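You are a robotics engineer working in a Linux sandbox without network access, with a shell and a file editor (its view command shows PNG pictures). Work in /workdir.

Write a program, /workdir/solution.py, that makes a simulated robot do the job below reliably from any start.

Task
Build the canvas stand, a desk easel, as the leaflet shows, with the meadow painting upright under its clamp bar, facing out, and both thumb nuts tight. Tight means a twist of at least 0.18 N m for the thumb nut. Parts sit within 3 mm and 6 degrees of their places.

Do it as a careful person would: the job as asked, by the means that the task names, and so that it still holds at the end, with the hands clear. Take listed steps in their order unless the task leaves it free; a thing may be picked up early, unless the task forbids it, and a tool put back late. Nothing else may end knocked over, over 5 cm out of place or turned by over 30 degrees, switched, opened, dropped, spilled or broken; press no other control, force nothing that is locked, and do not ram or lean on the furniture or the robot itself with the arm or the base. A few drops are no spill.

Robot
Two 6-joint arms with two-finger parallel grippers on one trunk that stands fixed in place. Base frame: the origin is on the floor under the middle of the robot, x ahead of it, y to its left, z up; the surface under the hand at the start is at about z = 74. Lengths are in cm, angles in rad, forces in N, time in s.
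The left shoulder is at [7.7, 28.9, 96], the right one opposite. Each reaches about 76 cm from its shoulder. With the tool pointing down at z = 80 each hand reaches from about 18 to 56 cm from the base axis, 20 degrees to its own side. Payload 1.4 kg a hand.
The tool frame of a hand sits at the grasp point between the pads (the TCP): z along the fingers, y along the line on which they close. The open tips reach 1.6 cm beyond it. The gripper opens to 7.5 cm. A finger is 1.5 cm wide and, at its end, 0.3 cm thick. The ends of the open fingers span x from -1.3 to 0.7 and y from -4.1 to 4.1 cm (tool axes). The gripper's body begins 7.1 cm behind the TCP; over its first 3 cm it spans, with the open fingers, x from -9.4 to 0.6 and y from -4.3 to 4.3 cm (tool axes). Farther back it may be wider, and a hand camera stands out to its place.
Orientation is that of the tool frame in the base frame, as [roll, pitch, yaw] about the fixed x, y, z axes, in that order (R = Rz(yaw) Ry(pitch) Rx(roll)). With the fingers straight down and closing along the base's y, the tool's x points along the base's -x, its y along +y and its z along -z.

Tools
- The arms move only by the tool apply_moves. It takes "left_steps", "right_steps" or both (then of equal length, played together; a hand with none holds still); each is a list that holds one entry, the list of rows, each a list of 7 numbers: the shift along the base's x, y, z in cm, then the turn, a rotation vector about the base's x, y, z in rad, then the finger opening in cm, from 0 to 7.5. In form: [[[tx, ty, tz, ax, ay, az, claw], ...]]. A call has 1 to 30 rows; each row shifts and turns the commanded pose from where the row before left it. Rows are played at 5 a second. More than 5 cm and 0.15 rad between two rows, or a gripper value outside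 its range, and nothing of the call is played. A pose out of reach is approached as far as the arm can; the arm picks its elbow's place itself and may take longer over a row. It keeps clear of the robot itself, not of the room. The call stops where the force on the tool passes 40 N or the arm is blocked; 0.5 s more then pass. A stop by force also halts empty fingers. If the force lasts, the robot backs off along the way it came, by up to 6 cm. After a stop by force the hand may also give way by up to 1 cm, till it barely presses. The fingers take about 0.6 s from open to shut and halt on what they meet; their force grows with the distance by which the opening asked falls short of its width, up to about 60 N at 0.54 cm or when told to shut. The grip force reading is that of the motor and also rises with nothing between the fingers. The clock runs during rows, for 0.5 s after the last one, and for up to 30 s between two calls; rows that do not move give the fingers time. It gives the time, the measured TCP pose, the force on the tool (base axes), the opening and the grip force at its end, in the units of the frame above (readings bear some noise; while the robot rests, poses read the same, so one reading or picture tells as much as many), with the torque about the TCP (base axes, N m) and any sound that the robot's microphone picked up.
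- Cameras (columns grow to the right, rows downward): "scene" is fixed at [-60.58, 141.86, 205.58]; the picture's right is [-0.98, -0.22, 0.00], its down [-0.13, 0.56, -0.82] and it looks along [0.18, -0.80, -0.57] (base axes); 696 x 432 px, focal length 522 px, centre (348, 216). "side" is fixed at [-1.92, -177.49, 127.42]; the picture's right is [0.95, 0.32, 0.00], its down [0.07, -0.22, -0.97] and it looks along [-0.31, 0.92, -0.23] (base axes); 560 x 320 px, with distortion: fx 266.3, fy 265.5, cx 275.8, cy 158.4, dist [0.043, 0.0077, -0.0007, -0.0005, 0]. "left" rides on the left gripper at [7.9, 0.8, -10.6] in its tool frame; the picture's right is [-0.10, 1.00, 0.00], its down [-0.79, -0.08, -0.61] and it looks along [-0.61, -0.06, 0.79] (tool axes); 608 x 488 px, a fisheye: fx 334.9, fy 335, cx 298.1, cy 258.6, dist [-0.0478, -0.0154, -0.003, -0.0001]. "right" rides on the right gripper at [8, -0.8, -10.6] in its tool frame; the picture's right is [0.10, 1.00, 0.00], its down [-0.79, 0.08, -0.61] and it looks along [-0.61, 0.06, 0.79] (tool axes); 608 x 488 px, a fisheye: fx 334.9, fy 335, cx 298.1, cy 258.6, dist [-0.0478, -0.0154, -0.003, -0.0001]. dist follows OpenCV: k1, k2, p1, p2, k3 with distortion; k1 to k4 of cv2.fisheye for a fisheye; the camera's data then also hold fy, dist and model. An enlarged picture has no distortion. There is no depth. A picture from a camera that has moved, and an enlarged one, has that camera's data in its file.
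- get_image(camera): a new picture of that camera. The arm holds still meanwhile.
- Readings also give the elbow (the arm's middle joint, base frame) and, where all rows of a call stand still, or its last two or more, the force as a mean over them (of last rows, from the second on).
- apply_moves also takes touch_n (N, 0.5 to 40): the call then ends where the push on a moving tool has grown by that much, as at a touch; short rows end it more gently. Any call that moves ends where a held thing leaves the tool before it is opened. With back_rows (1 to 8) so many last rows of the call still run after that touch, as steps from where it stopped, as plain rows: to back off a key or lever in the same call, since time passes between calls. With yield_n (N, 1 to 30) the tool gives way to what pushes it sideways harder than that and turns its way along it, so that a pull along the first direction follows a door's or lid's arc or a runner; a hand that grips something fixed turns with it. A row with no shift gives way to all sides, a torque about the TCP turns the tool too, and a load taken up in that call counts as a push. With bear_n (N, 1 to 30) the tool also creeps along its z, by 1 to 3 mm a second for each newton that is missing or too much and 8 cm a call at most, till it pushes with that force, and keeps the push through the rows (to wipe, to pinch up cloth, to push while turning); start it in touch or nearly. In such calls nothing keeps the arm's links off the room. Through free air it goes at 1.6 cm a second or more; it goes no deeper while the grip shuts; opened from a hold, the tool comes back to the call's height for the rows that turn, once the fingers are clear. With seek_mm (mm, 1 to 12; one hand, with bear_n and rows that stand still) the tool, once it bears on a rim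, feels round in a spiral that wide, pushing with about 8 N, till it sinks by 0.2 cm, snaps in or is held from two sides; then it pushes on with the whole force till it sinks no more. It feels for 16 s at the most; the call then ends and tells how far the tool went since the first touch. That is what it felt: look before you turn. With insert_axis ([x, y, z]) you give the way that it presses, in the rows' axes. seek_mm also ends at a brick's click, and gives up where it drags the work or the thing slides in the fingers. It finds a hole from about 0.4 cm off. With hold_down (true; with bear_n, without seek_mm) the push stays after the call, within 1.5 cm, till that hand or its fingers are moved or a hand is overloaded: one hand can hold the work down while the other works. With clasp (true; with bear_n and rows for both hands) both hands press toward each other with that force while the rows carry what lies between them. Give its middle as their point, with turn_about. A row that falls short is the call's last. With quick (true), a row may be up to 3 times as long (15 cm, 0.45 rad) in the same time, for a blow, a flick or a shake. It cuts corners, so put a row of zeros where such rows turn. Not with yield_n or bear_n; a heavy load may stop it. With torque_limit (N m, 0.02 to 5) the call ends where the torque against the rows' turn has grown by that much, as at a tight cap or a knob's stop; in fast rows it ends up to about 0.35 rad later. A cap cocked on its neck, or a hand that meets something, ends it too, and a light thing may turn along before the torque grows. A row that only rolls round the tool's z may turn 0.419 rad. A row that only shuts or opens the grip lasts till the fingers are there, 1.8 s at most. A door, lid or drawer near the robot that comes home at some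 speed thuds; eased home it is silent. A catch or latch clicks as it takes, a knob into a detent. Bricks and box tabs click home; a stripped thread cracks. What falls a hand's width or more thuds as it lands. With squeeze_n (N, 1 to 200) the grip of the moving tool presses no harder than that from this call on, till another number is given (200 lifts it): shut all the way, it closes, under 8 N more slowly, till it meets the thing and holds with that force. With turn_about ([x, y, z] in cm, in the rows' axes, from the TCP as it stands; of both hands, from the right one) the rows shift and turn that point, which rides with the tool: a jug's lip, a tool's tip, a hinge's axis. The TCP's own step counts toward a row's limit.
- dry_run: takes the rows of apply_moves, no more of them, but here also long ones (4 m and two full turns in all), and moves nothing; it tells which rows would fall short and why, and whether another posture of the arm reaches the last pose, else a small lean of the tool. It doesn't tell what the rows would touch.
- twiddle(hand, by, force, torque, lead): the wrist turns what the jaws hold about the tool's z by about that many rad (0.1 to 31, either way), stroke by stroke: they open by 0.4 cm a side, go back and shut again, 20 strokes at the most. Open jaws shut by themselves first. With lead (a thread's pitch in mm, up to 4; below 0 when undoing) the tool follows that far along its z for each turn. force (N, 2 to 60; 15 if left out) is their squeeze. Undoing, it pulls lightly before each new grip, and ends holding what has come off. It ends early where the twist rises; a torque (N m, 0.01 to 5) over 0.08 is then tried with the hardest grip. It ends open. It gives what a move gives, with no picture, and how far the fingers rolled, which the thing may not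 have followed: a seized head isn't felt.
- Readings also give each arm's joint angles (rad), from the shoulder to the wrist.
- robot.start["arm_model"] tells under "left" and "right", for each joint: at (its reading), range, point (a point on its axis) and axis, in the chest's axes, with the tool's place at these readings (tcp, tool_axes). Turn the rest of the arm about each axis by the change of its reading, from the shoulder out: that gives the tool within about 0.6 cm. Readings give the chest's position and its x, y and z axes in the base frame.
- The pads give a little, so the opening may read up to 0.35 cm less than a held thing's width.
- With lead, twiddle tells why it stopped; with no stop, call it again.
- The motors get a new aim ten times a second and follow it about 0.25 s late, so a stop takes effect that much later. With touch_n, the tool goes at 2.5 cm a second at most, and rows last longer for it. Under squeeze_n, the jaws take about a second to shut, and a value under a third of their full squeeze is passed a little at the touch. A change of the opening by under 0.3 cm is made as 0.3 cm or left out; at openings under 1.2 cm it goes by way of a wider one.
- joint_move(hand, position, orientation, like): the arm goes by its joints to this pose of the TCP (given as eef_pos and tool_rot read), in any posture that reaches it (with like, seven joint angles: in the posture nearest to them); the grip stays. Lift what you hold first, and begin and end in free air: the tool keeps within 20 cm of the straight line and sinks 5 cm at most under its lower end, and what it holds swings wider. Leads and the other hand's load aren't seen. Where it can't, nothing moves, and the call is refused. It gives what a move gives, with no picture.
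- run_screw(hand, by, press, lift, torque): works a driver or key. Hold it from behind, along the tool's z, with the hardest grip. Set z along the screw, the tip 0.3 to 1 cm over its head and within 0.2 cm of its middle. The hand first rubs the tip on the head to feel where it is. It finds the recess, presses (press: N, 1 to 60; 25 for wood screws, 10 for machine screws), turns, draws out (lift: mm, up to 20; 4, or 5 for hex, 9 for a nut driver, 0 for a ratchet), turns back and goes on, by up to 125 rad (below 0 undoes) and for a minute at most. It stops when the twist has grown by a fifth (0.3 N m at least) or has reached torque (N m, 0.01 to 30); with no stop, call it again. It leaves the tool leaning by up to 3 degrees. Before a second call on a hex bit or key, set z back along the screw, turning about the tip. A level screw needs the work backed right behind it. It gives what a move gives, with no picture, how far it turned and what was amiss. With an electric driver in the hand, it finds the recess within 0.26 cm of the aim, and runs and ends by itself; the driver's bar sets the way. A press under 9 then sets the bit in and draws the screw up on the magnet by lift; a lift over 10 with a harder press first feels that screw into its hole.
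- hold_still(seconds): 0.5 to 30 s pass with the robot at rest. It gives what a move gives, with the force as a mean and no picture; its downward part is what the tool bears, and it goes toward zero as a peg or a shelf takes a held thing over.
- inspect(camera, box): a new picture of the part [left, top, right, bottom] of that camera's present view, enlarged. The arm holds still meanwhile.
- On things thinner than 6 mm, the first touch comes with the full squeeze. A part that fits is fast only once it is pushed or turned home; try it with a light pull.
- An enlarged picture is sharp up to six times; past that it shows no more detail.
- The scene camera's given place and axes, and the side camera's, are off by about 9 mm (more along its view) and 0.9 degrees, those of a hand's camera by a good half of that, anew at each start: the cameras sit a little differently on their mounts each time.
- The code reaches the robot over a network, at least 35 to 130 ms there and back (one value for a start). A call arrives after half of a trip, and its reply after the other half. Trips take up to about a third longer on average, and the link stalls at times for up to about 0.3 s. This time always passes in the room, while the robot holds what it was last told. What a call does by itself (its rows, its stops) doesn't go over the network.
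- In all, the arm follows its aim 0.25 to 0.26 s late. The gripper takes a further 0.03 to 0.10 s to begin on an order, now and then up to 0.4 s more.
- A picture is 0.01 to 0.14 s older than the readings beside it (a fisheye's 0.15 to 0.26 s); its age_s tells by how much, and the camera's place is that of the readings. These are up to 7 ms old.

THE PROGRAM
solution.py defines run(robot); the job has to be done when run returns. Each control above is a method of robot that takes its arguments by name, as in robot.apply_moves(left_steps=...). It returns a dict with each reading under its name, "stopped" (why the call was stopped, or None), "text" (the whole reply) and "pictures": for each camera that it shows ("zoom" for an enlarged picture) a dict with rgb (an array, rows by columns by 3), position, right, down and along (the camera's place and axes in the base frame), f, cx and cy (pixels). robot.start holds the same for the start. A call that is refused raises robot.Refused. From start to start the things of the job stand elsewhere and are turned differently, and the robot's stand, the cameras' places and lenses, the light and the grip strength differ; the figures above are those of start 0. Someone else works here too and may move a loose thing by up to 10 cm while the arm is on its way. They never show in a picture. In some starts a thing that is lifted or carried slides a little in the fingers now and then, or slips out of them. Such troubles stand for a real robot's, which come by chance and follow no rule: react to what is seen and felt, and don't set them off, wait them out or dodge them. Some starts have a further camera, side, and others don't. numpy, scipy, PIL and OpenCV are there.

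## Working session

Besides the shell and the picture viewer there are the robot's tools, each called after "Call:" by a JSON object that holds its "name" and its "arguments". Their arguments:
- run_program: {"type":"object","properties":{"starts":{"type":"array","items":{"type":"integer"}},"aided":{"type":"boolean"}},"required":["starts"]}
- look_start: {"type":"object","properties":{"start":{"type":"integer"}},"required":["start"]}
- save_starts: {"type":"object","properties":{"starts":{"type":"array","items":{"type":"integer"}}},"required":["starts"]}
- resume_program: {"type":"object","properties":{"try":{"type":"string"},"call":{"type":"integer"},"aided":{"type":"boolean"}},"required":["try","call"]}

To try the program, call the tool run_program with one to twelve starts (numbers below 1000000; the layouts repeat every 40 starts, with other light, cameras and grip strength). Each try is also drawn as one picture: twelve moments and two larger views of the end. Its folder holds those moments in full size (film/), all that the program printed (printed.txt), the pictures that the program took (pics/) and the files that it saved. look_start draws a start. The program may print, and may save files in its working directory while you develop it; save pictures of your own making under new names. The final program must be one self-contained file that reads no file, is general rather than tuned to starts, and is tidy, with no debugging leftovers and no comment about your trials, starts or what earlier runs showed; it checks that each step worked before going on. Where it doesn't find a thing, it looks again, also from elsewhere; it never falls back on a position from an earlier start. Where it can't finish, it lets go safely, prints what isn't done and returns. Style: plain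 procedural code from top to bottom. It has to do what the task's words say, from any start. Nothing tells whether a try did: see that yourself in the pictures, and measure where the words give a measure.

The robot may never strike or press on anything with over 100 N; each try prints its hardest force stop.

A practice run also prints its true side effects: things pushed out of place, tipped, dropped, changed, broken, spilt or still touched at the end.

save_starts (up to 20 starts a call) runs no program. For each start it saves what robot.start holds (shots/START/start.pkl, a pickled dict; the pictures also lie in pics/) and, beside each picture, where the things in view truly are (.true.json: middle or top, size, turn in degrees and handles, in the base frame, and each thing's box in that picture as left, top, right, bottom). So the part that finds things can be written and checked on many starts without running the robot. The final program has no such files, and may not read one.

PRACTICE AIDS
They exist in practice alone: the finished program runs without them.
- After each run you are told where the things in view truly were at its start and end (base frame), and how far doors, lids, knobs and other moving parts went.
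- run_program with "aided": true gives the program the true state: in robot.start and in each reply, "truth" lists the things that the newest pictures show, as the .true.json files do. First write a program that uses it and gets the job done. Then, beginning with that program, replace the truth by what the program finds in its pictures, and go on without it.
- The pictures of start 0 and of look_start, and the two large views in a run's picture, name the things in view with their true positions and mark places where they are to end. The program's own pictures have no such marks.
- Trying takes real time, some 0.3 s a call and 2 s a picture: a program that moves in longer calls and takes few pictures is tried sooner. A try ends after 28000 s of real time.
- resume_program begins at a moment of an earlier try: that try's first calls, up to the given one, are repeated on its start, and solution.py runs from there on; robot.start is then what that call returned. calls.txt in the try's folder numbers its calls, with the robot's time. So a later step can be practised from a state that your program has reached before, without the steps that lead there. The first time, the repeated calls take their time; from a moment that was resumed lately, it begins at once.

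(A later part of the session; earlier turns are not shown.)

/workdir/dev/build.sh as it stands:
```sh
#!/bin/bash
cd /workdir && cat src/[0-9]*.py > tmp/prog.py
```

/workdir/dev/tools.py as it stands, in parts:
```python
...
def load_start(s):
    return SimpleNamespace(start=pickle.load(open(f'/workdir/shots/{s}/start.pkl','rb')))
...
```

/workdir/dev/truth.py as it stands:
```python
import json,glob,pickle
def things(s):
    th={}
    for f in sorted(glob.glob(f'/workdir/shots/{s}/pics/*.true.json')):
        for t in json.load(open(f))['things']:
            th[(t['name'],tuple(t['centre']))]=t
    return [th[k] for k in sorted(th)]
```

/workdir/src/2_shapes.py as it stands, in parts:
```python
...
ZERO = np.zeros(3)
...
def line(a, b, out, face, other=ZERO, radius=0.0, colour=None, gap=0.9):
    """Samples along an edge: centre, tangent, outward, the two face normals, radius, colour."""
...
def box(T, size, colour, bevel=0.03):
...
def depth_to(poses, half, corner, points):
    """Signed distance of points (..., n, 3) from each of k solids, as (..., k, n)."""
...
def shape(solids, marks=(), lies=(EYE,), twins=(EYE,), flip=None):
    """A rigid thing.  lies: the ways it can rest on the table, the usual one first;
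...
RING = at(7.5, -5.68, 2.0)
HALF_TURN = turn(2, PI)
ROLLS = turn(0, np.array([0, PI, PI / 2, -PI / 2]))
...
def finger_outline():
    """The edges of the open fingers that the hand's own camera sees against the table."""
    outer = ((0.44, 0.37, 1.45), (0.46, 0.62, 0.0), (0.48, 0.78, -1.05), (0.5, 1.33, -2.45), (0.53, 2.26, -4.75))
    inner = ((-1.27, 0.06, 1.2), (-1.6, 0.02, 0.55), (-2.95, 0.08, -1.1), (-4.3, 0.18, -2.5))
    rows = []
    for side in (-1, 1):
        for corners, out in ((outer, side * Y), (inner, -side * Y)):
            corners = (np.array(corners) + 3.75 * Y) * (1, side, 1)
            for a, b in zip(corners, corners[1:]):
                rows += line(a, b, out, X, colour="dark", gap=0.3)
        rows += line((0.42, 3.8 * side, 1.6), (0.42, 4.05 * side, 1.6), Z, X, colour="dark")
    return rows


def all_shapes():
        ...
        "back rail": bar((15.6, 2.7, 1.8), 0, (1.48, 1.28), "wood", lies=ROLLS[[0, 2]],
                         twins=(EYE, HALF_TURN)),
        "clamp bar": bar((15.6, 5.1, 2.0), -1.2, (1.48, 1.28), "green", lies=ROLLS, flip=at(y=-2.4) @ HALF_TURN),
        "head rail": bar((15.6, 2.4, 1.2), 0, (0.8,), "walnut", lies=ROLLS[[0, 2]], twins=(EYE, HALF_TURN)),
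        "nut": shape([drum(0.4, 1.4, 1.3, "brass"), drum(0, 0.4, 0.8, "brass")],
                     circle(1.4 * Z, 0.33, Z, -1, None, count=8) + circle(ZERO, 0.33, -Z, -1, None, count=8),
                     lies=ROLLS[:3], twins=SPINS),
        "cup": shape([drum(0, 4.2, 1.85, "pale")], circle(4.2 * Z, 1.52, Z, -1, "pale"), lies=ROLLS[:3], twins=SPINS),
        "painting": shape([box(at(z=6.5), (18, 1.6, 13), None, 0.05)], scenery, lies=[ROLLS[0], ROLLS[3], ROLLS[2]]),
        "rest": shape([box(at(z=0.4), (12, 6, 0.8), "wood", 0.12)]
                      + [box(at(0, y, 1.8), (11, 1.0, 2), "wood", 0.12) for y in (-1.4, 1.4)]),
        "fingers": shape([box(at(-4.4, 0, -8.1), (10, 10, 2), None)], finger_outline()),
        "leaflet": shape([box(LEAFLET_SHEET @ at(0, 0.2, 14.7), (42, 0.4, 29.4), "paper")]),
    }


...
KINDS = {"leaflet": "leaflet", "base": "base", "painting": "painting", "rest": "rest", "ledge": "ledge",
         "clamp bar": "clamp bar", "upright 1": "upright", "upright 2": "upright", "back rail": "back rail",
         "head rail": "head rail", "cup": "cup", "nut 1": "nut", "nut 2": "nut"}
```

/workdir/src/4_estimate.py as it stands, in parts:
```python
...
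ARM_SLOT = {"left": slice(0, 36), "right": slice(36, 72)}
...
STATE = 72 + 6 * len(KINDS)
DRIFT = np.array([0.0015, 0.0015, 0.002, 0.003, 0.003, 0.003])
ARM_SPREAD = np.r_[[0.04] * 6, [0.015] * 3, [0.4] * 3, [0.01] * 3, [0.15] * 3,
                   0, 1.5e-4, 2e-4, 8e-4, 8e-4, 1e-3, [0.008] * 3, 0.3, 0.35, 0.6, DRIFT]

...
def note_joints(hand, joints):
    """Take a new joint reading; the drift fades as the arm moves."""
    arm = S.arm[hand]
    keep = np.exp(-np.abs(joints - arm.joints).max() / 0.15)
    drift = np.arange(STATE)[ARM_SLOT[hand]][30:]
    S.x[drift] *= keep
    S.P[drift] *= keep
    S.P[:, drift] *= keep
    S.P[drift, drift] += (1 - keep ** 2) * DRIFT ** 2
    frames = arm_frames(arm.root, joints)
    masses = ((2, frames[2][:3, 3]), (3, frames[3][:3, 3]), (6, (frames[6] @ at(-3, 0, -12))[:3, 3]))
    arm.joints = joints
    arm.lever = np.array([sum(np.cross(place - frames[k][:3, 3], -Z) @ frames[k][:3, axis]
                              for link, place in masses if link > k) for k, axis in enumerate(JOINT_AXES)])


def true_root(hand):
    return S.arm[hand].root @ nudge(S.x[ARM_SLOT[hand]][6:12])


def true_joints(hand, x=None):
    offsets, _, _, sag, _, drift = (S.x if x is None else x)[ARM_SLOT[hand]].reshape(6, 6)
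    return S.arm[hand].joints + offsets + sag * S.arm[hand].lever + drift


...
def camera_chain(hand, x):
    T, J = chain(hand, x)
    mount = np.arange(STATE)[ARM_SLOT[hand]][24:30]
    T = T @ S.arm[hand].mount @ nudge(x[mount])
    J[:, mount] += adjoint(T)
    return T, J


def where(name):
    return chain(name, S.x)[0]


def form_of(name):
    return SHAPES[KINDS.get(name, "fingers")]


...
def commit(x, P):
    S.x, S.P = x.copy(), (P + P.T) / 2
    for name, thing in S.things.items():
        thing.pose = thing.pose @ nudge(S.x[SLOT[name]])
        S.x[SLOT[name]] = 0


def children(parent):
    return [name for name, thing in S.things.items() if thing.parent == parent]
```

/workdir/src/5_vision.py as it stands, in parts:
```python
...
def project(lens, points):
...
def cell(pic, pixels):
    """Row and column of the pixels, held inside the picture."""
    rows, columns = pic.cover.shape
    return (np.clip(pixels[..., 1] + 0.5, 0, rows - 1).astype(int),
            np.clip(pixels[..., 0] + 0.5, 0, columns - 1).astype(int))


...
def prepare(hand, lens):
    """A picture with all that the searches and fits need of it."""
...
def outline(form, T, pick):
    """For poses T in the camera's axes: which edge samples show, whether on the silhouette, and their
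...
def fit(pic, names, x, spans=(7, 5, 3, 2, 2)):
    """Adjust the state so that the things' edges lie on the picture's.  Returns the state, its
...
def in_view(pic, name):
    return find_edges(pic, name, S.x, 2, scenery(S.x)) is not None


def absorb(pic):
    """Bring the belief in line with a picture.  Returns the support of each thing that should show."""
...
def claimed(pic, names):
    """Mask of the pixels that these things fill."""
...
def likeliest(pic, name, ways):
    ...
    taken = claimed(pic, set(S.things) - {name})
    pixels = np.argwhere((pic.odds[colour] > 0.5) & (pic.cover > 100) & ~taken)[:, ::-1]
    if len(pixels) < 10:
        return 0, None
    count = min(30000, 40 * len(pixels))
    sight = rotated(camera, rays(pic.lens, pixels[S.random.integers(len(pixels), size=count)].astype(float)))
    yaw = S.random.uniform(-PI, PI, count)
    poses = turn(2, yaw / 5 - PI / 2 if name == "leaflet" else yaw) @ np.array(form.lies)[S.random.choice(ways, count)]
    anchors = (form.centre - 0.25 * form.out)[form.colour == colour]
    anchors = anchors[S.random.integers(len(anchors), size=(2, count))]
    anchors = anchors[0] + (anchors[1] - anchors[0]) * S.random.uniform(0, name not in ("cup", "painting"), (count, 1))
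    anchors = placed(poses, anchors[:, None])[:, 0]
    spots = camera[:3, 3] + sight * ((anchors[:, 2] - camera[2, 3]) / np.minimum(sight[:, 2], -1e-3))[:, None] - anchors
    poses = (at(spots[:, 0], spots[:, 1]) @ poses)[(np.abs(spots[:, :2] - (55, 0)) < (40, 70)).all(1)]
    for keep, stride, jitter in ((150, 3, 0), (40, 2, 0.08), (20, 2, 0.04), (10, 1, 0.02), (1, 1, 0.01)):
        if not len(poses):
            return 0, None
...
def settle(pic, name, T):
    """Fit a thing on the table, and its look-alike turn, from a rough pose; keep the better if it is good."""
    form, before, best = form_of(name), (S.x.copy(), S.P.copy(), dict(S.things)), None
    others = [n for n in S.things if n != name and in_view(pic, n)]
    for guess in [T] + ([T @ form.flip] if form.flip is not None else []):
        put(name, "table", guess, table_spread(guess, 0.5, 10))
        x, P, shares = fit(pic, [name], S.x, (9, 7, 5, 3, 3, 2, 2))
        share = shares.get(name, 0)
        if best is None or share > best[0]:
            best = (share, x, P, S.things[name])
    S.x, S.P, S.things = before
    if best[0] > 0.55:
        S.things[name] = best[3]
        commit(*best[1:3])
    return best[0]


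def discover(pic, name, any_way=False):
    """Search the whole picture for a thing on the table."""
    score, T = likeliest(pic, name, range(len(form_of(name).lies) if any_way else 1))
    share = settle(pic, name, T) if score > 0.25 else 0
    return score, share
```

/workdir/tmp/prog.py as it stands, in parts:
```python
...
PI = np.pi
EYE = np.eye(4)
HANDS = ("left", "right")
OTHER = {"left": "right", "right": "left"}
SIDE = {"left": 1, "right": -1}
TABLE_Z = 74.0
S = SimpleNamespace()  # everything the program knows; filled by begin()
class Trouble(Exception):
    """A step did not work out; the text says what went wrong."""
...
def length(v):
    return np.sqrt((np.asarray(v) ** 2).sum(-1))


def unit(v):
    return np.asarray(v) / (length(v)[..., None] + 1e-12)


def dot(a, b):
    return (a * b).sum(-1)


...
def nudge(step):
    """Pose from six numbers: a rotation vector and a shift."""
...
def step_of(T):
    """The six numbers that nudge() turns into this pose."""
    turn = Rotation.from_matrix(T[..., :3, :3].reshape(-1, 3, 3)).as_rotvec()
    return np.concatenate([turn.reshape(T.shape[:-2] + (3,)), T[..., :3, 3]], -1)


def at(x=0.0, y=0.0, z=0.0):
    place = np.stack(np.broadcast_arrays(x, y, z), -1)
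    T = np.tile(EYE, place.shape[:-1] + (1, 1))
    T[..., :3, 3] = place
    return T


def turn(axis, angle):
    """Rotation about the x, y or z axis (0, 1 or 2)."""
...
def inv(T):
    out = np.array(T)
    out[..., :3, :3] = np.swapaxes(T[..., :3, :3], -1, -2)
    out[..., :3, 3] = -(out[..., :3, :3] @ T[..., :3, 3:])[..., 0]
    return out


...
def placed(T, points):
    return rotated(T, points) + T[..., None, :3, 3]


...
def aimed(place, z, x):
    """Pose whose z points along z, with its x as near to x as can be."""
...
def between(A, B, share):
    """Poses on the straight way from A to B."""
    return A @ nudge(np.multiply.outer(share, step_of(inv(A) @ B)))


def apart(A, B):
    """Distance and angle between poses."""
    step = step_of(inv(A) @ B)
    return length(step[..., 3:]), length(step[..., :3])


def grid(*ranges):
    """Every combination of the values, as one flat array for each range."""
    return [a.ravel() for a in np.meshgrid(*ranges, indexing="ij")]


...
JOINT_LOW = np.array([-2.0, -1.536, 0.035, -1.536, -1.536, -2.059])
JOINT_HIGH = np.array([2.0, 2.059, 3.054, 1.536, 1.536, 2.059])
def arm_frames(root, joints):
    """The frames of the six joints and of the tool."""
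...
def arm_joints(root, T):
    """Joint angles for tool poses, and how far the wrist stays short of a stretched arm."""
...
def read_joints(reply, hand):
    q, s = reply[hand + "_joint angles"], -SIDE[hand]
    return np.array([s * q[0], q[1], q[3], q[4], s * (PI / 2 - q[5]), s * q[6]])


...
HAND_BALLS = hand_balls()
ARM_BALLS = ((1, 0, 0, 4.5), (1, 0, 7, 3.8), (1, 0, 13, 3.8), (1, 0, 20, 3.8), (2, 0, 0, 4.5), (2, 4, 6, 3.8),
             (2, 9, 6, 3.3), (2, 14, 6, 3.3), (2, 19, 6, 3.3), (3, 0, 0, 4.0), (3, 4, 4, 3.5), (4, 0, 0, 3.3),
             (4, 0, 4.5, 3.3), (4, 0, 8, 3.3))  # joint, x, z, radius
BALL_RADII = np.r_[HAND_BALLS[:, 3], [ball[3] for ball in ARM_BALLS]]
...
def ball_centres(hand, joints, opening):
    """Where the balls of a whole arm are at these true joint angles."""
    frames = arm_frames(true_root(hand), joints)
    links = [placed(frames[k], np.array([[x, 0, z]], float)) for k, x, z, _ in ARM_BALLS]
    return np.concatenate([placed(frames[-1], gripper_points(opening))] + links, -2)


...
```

```bash
cd /workdir && python3 - <<'E'
s=open('src/2_shapes.py').read()
s=s.replace("corners = (np.array(corners) + 3.75 * Y) * (1, side, 1)","corners = (np.array(corners) + 3.75 * Y) * (1, side, 1)")
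s=s.replace("outer = ((0.44, 0.37, 1.45), (0.46, 0.62, 0.0), (0.48, 0.78, -1.05), (0.5, 1.33, -2.45), (0.53, 2.26, -4.75))","outer = ((0.54, 0.37, 1.35), (0.56, 0.62, -0.1), (0.58, 0.78, -1.15), (0.6, 1.33, -2.55), (0.63, 2.26, -4.85))")
s=s.replace("inner = ((-1.27, 0.06, 1.2), (-1.6, 0.02, 0.55), (-2.95, 0.08, -1.1), (-4.3, 0.18, -2.5))","inner = ((-1.17, 0.07, 1.1), (-1.5, 0.02, 0.45), (-2.85, 0.08, -1.2), (-4.2, 0.18, -2.6))")
s=s.replace("line((0.42, 3.8 * side, 1.6), (0.42, 4.05 * side, 1.6)","line((0.52, 3.8 * side, 1.5), (0.52, 4.05 * side, 1.5)")
s=s.replace('''scenery, lies=[ROLLS[0], ROLLS[3], ROLLS[2]]),''','''scenery, lies=ROLLS[[0, 3, 2]]),''')
open('src/2_shapes.py','w').write(s)
s=open('src/4_estimate.py').read()
s=s.replace("keep = np.exp(-np.abs(joints - arm.joints).max() / 0.15)","change = np.abs(joints - arm.joints).max()\n    keep = np.exp(-change / 0.15) * (0.85 if change > 0 else 1)")
s=s.replace("ARM_SPREAD = np.r_[[0.04] * 6,","SAG = np.array([0, 0.5, 0.7, 9, 6, 0]) * 1e-4\nARM_SPREAD = np.r_[[0.04] * 6,")
s=s.replace("0, 1.5e-4, 2e-4, 8e-4, 8e-4, 1e-3,","0, 1e-4, 1.5e-4, 5e-4, 5e-4, 8e-4,")
s=s.replace("offsets + sag * S.arm[hand].lever + drift","offsets + (SAG + sag) * S.arm[hand].lever + drift")
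open('src/4_estimate.py','w').write(s)
s=open('src/5_vision.py').read()
s=s.replace("""    anchors = (form.centre - 0.25 * form.out)[form.colour == colour]""","""    poses[:, 2, 3] += REST_FLOOR * (name == "painting" and len(ways) == 1)
    anchors = (form.centre - 0.25 * form.out)[form.colour == colour]""")
s=s.replace("    others = [n for n in S.things if n != name and in_view(pic, n)]\n","")
open('src/5_vision.py','w').write(s)
s=open('src/2_shapes.py').read()
s=s.replace("HALF_TURN = turn(2, PI)","REST_FLOOR = 0.8  # the painting stands this high in its rest\nHALF_TURN = turn(2, PI)")
open('src/2_shapes.py','w').write(s)
E
cat > src/6_planning.py <<'E'
# ------------------------------------------------------------------------------------ reach and room

TRUNK = shape([box(at(2, 0, 90), (20, 72, 4), None), box(at(0, 0, 100), (9, 9, 120), None),
               box(at(6, 30, 96), (11, 11, 12), None), box(at(6, -30, 96), (11, 11, 12), None),
               box(at(65, 76, 88), (60, 16, 28), None), box(at(65, -76, 88), (60, 16, 28), None)])
BALL_SLACK = np.r_[0.3 * (HAND_BALLS[:, 4] == 0), [0.8] * len(ARM_BALLS)]
OUTER_BALLS = np.r_[np.arange(len(HAND_BALLS)), np.arange(4, len(ARM_BALLS)) + len(HAND_BALLS)]
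HOME = {hand: np.array([0.55 * SIDE[hand], -0.55, 1.95, 1.25, 0, 0]) for hand in HANDS}


def reach(hand, T):
    """True joint angles for tool poses, and the room (about in rad) that is left to the arm's limits."""
    offsets, _, flange = S.x[ARM_SLOT[hand]].reshape(6, 6)[:3]
    joints, stretch = arm_joints(true_root(hand), T @ inv(nudge(flange)))
    read = joints - offsets
    return joints, np.minimum(np.minimum(read - JOINT_LOW, JOINT_HIGH - read).min(-1), stretch / 5)


def layout(*without):
    """World poses of the things that lie or stand about."""
    return {name: where(name) for name, thing in S.things.items() if name not in without and thing.parent not in HANDS}


def distance_to(form, T, points, horizon=8.0):
    """Distance of points from a thing; points beyond the horizon count as that far."""
    gaps = np.full(points.shape[:-1], horizon)
    near = length(points - placed(T, form.middle[None])) < form.reach + horizon
    gaps[near] = np.minimum(depth_to(T @ form.poses, form.half, form.corner, points[near]).min(0), horizon)
    return gaps


def arm_gap(hand, joints, opening, world):
    """How far an arm stays from the table, the trunk and the things."""
    centres = ball_centres(hand, joints, opening)[..., OUTER_BALLS, :]
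    gaps = np.minimum(centres[..., 2] - TABLE_Z, distance_to(TRUNK, EYE, centres))
    for name, T in world.items():
        gaps = np.minimum(gaps, distance_to(form_of(name), T, centres))
    return (gaps - (BALL_RADII + BALL_SLACK)[OUTER_BALLS]).min(-1)


def thing_gap(name, poses, world):
    """How far a thing in each of these poses stays from the trunk and the other things."""
    form = form_of(name)
    skin = placed(poses, form.skin[::2])
    gaps = distance_to(TRUNK, EYE, skin).min(-1)
    for other, T in world.items():
        near = length(placed(poses, form.middle[None]) - placed(T, form_of(other).middle[None]))[..., 0] \
            < form.reach + form_of(other).reach + 4
        if near.any():
            theirs = placed(inv(poses[near]) @ T, form_of(other).skin[::3])
            gaps[near] = np.minimum(gaps[near], np.minimum(distance_to(form_of(other), T, skin[near], 4.0).min(-1),
                                                           distance_to(form, EYE, theirs, 4.0).min(-1)))
    return gaps


def bulk(hand, joints):
    """An arm and what it holds as a few large balls: centres and radii."""
    frames = arm_frames(true_root(hand), joints)
    rough = np.array([[-0.4, 0, 0.3, 1.5], [-1.8, 0, -2.5, 2.6], [-2.3, 0, -6.5, 4.2], [-6.5, 0, -6.8, 4.2], [3, 0, -12, 1.5]])
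    rough[:2, 3] += S.arm[hand].opening / 2
    rough[2:4, 3] += S.arm[hand].opening / 4
    rough = np.vstack([rough, HAND_BALLS[HAND_BALLS[:, 3] > 1.5, :4]]
                      + [np.c_[placed(S.things[n].pose, form_of(n).skin[::9]), 0 * form_of(n).skin[::9, 0]] for n in children(hand)])
    return (np.concatenate([placed(frames[-1], rough[:, :3]), ball_centres(hand, joints, 0)[..., len(HAND_BALLS):, :]], -2),
            np.r_[rough[:, 3], BALL_RADII[len(HAND_BALLS):]])


def mutual_gap(hand, joints, others):
    """How far an arm stays from the other arm in any of the given postures."""
    (mine, my_radii), (theirs, their_radii) = bulk(hand, joints), bulk(OTHER[hand], np.atleast_2d(others))
    theirs, their_radii = theirs.reshape(-1, 3), np.tile(their_radii, len(theirs))
    squares = dot(mine, mine)[..., None] + dot(theirs, theirs) - 2 * mine @ theirs.T
    return ((np.sqrt(np.maximum(squares, 0)) - their_radii).min(-1) - my_radii).min(-1)


def travel_gap(hand, joints, world):
    """The least gap of an arm with its load in these postures."""
    gaps = np.minimum(arm_gap(hand, joints, S.arm[hand].opening, world),
                      mutual_gap(hand, joints, true_joints(OTHER[hand])) - 2)
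    for name in children(hand):
        poses = arm_frames(true_root(hand), joints)[-1] @ S.things[name].pose
        skin = placed(poses, form_of(name).skin[::3])
        links = ball_centres(hand, joints, 0)[..., len(HAND_BALLS):len(HAND_BALLS) + 9, :]
        gaps = np.minimum.reduce([gaps, thing_gap(name, poses, world), skin[..., 2].min(-1) - TABLE_Z,
                                  length(skin[..., None, :] - links[..., None, :, :]).min((-1, -2)) - 4.5])
    return gaps


def route(hand, goal, margin=2.5):
    """Joint waypoints from where the arm is to the goal, clear of everything; None if none is found."""
    world, start = layout(), true_joints(hand)
    ends = travel_gap(hand, np.array([start, goal]), world)

    def free(a, b):
        way = np.linspace(a, b, int(np.abs(b - a).max() / 0.025) + 2)
        need = np.minimum.reduce([margin + 0 * way[:, 0], ends[0] - 0.3 + 6 * np.abs(way - start).max(1),
                                  ends[1] - 0.3 + 6 * np.abs(way - goal).max(1)])
        return all((travel_gap(hand, way[part], world) >= need[part]).all()
                   for part in (slice(2, None, 5), slice(None)) if len(way[part]))

    def effort(a, b):
        return length((a - b) * (1.5, 1.5, 1.2, 0.7, 0.7, 0.5))

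    if free(start, goal):
        return np.array([goal])
    count = 500
    vias = start + S.random.uniform(0, 1, (count, 1)) * (goal - start) + S.random.uniform(0, 1, (count, 1)) * (
        S.random.normal(size=(count, 6)) * 0.6 - (0, 0.7, 0, 0, 0, 0))
    vias = np.clip(vias, JOINT_LOW + 0.2 + (0, 0.4, 0.5, 0, 0, 0), JOINT_HIGH - 0.2)
    vias = vias[travel_gap(hand, vias, world) > margin + 0.5]
    onward, backward = [], []
    for via in vias[np.argsort(effort(start, vias) + effort(vias, goal))][:150:2]:
        reached, reaches = free(start, via), free(via, goal)
        if reached and reaches:
            return np.array([via, goal])
        onward += [via] * reached
        backward += [via] * reaches
    pairs = sorted(((a, b) for a in onward for b in backward), key=lambda pair: effort(*pair))
    for a, b in pairs[:40]:
        if free(a, b):
            return np.array([a, b, goal])
    return None


E
cat > src/7_motion.py <<'E'
# ------------------------------------------------------------------------------------ moving and looking

def note(reply):
    S.reply = reply
    for hand in HANDS:
        if hand + "_joint angles" in reply:
            note_joints(hand, read_joints(reply, hand))
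            S.arm[hand].opening = reply[hand + "_grip_width"]
    return reply


def check_hold(hand):
    for name in children(hand):
        if S.arm[hand].opening < 0.5:
            raise Trouble(f"the {name} left the fingers")


def play(hand, steps, **options):
    """Play rows of shift and turn.  Returns why they were cut short, or None."""
    rows = [[float(v) for v in (*step, S.arm[hand].claw)] for step in steps]
    for first in range(0, len(rows), 30):
        stopped = note(S.robot.apply_moves(**{hand + "_steps": [rows[first:first + 30]]}, **options))["stopped"]
        check_hold(hand)
        if stopped:
            return stopped
    return None


def follow(hand, path, pace=1.0, **options):
    """Move through true joint waypoints, counted from where the arm is; pace 1 is 3 cm a row."""
    arm, path = S.arm[hand], np.vstack([true_joints(hand), path])
    way = np.vstack([np.linspace(a, b, int(np.abs(b - a).max() / 0.01) + 2) for a, b in zip(path, path[1:])])
    way += arm.joints - path[0]
    poses = arm_frames(arm.root, way)[-1]
    far, angle = apart(poses[:-1], poses[1:])
    effort = np.r_[0, np.cumsum(np.maximum.reduce([far / 3, angle / 0.1, np.abs(np.diff(way, axis=0)).max(1) / 0.12]))]
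    count = int(effort[-1] / pace) + 1
    speeds = np.r_[0.4, 0.7, np.ones(count - 1), 0.6, 0.3] if count > 3 else np.ones(count)
    marks = np.r_[0, np.cumsum(speeds)] / speeds.sum() * effort[-1]
    poses = arm_frames(arm.root, np.stack([np.interp(marks, effort, angles) for angles in way.T], 1))[-1]
    steps = np.hstack([np.diff(poses[:, :3, 3], axis=0), step_of(poses[1:] @ inv(poses[:-1]))[:, :3]])
    return play(hand, np.vstack([steps, np.zeros((1, 6))]), **options)


def straight(hand, goal, pace=0.5, **options):
    """One straight move of the tool toward a true pose."""
    start = where(hand)
    far, angle = apart(start, goal)
    joints, room = reach(hand, between(start, goal, np.linspace(0, 1, int(max(far, 20 * angle)) + 2)))
    if room.min() < min(room[0], 0) - 0.06:
        raise Trouble(f"the {hand} hand cannot reach there")
    return follow(hand, joints[1:] - joints[0] + true_joints(hand), pace, **options)


def glide(hand, goal, pace=0.5, within=0.15, tries=3, tip=ZERO):
    """Move straight to a pose and trim what the soft joints leave over; tip is the point that counts."""
    for _ in range(tries):
        stopped = straight(hand, goal, pace)
        far, angle = apart(where(hand) @ at(*tip), goal @ at(*tip))
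        if stopped:
            raise Trouble(f"the {hand} hand was stopped: {stopped}")
        if far < within and angle < 0.003 + within / 12:
            break
    return far


def travel(hand, goal, pace=1.0):
    """Go to true joint angles by a free way; the other arm makes room if it has to."""
    other = OTHER[hand]
    for attempt in range(4):
        blocked = mutual_gap(hand, np.linspace(true_joints(hand), goal, 12), true_joints(other)).min() < 5
        if (blocked or attempt) and not children(other) and np.abs(true_joints(other) - HOME[other]).max() > 0.2:
            way = route(other, HOME[other])
            if way is not None:
                follow(other, way, 1.3)
        way = route(hand, goal, 2.5 if attempt < 2 else 1.2)
        if way is not None:
            stopped = follow(hand, way, pace if children(hand) else 1.3)
            if np.abs(true_joints(hand) - goal).max() < 0.12:
                return
            if stopped:
                raise Trouble(f"the {hand} hand was stopped: {stopped}")
    raise Trouble(f"no free way was found for the {hand} hand")


def set_claw(hand, opening, squeeze=200):
    S.arm[hand].claw = float(np.clip(opening, 0, 7.5))
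    play(hand, np.zeros((1, 6)), squeeze_n=squeeze)


def snap(hand, focus=None, radius=None):
    """A picture from a hand's camera; with a focus, an enlarged one of the ball round that point."""
    if focus is None:
        note(S.robot.hold_still(seconds=0.5))
        return prepare(hand, S.robot.get_image(camera=hand)["pictures"][hand])
    lens, seen = S.robot.start["pictures"][hand], placed(inv(camera_chain(hand, S.x)[0]), focus[None])[0]
    half = int(np.clip(lens["f"] * radius / length(seen), 50, 200))
    u, v = np.clip(project(lens, seen), half, np.array(lens["rgb"].shape[1::-1]) - half - 1).astype(int).tolist()
    return prepare(hand, S.robot.inspect(camera=hand, box=[u - half, v - half, u + half, v + half])["pictures"]["zoom"])


def chart_table(pic):
    """Add what a picture shows of the table top to its map."""
    seen = placed(inv(camera_chain(pic.hand, S.x)[0]), S.floor)
    spots = cell(pic, project(pic.lens, seen))
    shown = (pic.cover[spots] > 100) & (seen[:, 2] > 0) & ~claimed(pic, S.things)[spots]
    S.grey_votes += shown * (pic.odds[0][spots] - 0.6)


def table_margin(points):
    """How far points lie inside the table's outline."""
    top = cv2.morphologyEx((S.grey_votes > 0.1).reshape(MAP_CELLS).astype(np.uint8), cv2.MORPH_OPEN, np.ones((5, 5)))
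    _, labels, stats, _ = cv2.connectedComponentsWithStats(top)
    inside = S.floor[labels.ravel() == 1 + stats[1:, cv2.CC_STAT_AREA].argmax(), :2]
    corners = cv2.convexHull(inside.astype(np.float32))[:, 0]
    inward = unit(np.roll(corners, -1, 0) - corners)[:, ::-1] * (-1, 1)
    return (points[..., :2] @ inward.T - dot(corners, inward)).min(-1)


MAP_CELLS = (85, 151)


E
cat > src/8_steps.py <<'E'
# ------------------------------------------------------------------------------------ finding things

def gaze(eye, target, roll, hand):
    """Tool poses that put the hand's camera at the eye with the target in the free part of its picture."""
    sight = unit(target - eye)
    outward = unit((eye - S.arm[hand].root[:3, 3]) * (1, 1, 0))
    T = aimed(eye, sight, -Z - outward) @ turn(2, roll) @ turn(1, 0.28)
    return T @ at(*-S.arm[hand].mount[:3, 3])


def search_picture(pic, names, any_way=False):
    for name in names:
        if name == "rest":
            if "painting" in S.things:
                settle(pic, name, where("painting") @ at(z=-REST_FLOOR))
        else:
            discover(pic, name, any_way)


def survey():
    """Look over the table from several sides with each hand, to find the things and to learn the arms' errors."""
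    for hand in HANDS:
        pic = prepare(hand, S.robot.start["pictures"][hand])
        commit(*fit(pic, [hand], S.x, (28, 20, 14, 9, 6, 4, 3, 2))[:2])
        travel(hand, reach(hand, at(z=6) @ where(hand))[0])
    views = (((20, 14, 113), (50, 5), 0), ((22, 30, 116), (68, 20), 0), ((26, 44, 110), (44, 36), 0.1),
             ((36, 26, 116), (45, 5), 1.0), ((28, 0, 108), (48, -12), -0.6), ((34, 8, 114), (52, 16), -1.3),
             ((20, 22, 100), (58, 0), 0.4))
    for hand in HANDS:
        travel(OTHER[hand], HOME[OTHER[hand]])
        for eye, target, roll in views:
            mirror = np.array([1, SIDE[hand], 1])
            joints, room = reach(hand, gaze(eye * mirror, (*target, TABLE_Z) * mirror, roll * SIDE[hand], hand))
            travel(hand, np.clip(joints, JOINT_LOW + 0.12, JOINT_HIGH - 0.12))
            pic = snap(hand)
            absorb(pic)
            search_picture(pic, [name for name in KINDS if name not in S.things])
            chart_table(pic)


E
cat > src/9_main.py <<'E'
def begin(robot):
    start = robot.start
    S.robot, S.random, S.things, S.arm = robot, np.random.default_rng(0), {}, {}
    S.x, S.P = np.zeros(STATE), np.diag(np.r_[ARM_SPREAD, ARM_SPREAD, np.zeros(STATE - 72)] ** 2)
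    S.floor = np.stack(grid(np.arange(MAP_CELLS[0]) + 10.0, np.arange(MAP_CELLS[1]) - 75.0, [TABLE_Z]), -1)
    S.grey_votes = np.zeros(len(S.floor))
    for hand in HANDS:
        lens, joints = start["pictures"][hand], read_joints(start, hand)
        root = at(*start["chest position"]) @ at(6, 30 * SIDE[hand])
        mount = inv(arm_frames(root, joints)[-1]) @ aimed(lens["position"], lens["along"], lens["right"])
        S.arm[hand] = SimpleNamespace(root=root, mount=mount, joints=joints, grey=None, claw=7.5)
    note(start)


def run(robot):
    begin(robot)
    survey()
E
dev/build.sh; cat > dev/t4.py <<'E'
from tools import *
rb=load_start(0); begin(rb)
views = (((20, 14, 113), (50, 5), 0), ((22, 30, 116), (68, 20), 0), ((26, 44, 110), (44, 36), 0.1),
             ((36, 26, 116), (45, 5), 1.0), ((28, 0, 108), (48, -12), -0.6), ((34, 8, 114), (52, 16), -1.3),
             ((20, 22, 100), (58, 0), 0.4))
hand='left'
for eye,target,roll in views:
    T=gaze(np.array(eye,float),np.array([*target,74.]),roll,hand); q,room=reach(hand,T)
    print(q,room.round(2),T[:3,3],arm_gap(hand,q,7.5,{}).round(1),mutual_gap(hand,q,HOME['right']).round(1))
print(arm_frames(S.arm[hand].root,HOME[hand])[-1],arm_gap(hand,HOME[hand],7.5,{}))
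for s in range(40):
    rb=load_start(s); print(s,[np.round(rb.start[h+'_eef_pos']).astype(int).tolist() for h in HANDS],end='; ')
E
python3 dev/t4.py
```

```text
[-0.872  0.106  1.412  1.326  0.314 -0.177] 0.21 [ 29.766   8.589 105.858] 2.7 32.2
[-0.008 -0.183  1.502  1.275 -0.151  0.031] 0.26 [ 34.097  27.421 111.238] 2.7 45.4
[ 0.512  0.322  1.338  1.453 -0.319  0.324] 0.08 [ 35.643  42.183 101.091] 2.7 51.4
[-0.458  0.27   1.134  1.52  -0.093  0.934] 0.02 [ 38.181  16.356 107.174] 2.7 41.3
[-0.784  0.673  0.832  1.292 -0.004 -0.534] 0.24 [ 37.694  -4.864 100.383] 2.7 26.6
[-0.35   0.35   1.145  1.403  0.048 -1.233] 0.13 [ 41.924  13.332 104.811] 2.7 40.3
[-0.799 -0.428  2.353  0.481  0.296  0.179] 0.7 [29.809 13.556 97.145] 2.7 36.6
[[ -0.752  -0.523   0.402  22.028]
 [ -0.461   0.853   0.247  39.821]
 [ -0.472   0.     -0.882 105.332]
 [  0.      0.      0.      1.   ]] 2.7
0 [[32, 9, 97], [30, -15, 97]]; 1 [[28, 44, 96], [30, -14, 99]]; 2 [[29, 42, 96], [34, -20, 96]]; 3 [[30, 40, 96], [30, -26, 100]]; 4 [[28, 43, 97], [32, -23, 100]]; 5 [[32, 9, 97], [25, -47, 97]]; 6 [[33, 32, 97], [30, -40, 96]]; 7 [[30, 15, 96], [27, -45, 96]]; 8 [[33, 21, 99], [31, -12, 100]]; 9 [[27, 45, 96], [35, -19, 97]]; 10 [[27, 45, 101], [25, -47, 102]]; 11 [[30, 14, 96], [31, -12, 96]]; 12 [[26, 9, 101], [31, -12, 97]]; 13 [[28, 44, 96], [37, -20, 97]]; 14 [[31, 13, 100], [35, -19, 96]]; 15 [[26, 45, 102], [26, -47, 96]]; 16 [[26, 46, 96], [26, -46, 101]]; 17 [[28, 44, 96], [24, -48, 103]]; 18 [[27, 5, 97], [31, -24, 97]]; 19 [[25, 11, 102], [31, -13, 97]]; 20 [[35, 19, 97], [32, -10, 97]]; 21 [[33, 22, 97], [27, -5, 97]]; 22 [[35, 18, 96], [28, -43, 101]]; 23 [[31, 11, 96], [34, -20, 96]]; 24 [[31, 13, 100], [30, -15, 102]]; 25 [[32, 11, 99], [32, -11, 96]]; 26 [[26, 46, 100], [26, -47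, 97]]; 27 [[31, 24, 102], [28, -43, 96]]; 28 [[27, 44, 96], [24, -48, 96]]; 29 [[26, 47, 96], [26, -9, 100]]; 30 [[31, 12, 97], [30, -15, 97]]; 31 [[31, 24, 102], [27, -7, 96]]; 32 [[30, 14, 102], [29, -16, 100]]; 33 [[29, 41, 96], [32, -23, 97]]; 34 [[27, 46, 96], [26, -47, 96]]; 35 [[34, 20, 96], [29, -41, 96]]; 36 [[27, 45, 96], [25, -48, 96]]; 37 [[28, 44, 101], [35, -18, 97]]; 38 [[32, 9, 97], [28, -18, 100]]; 39 [[33, 21, 99], [31, -12, 97]]; 
```

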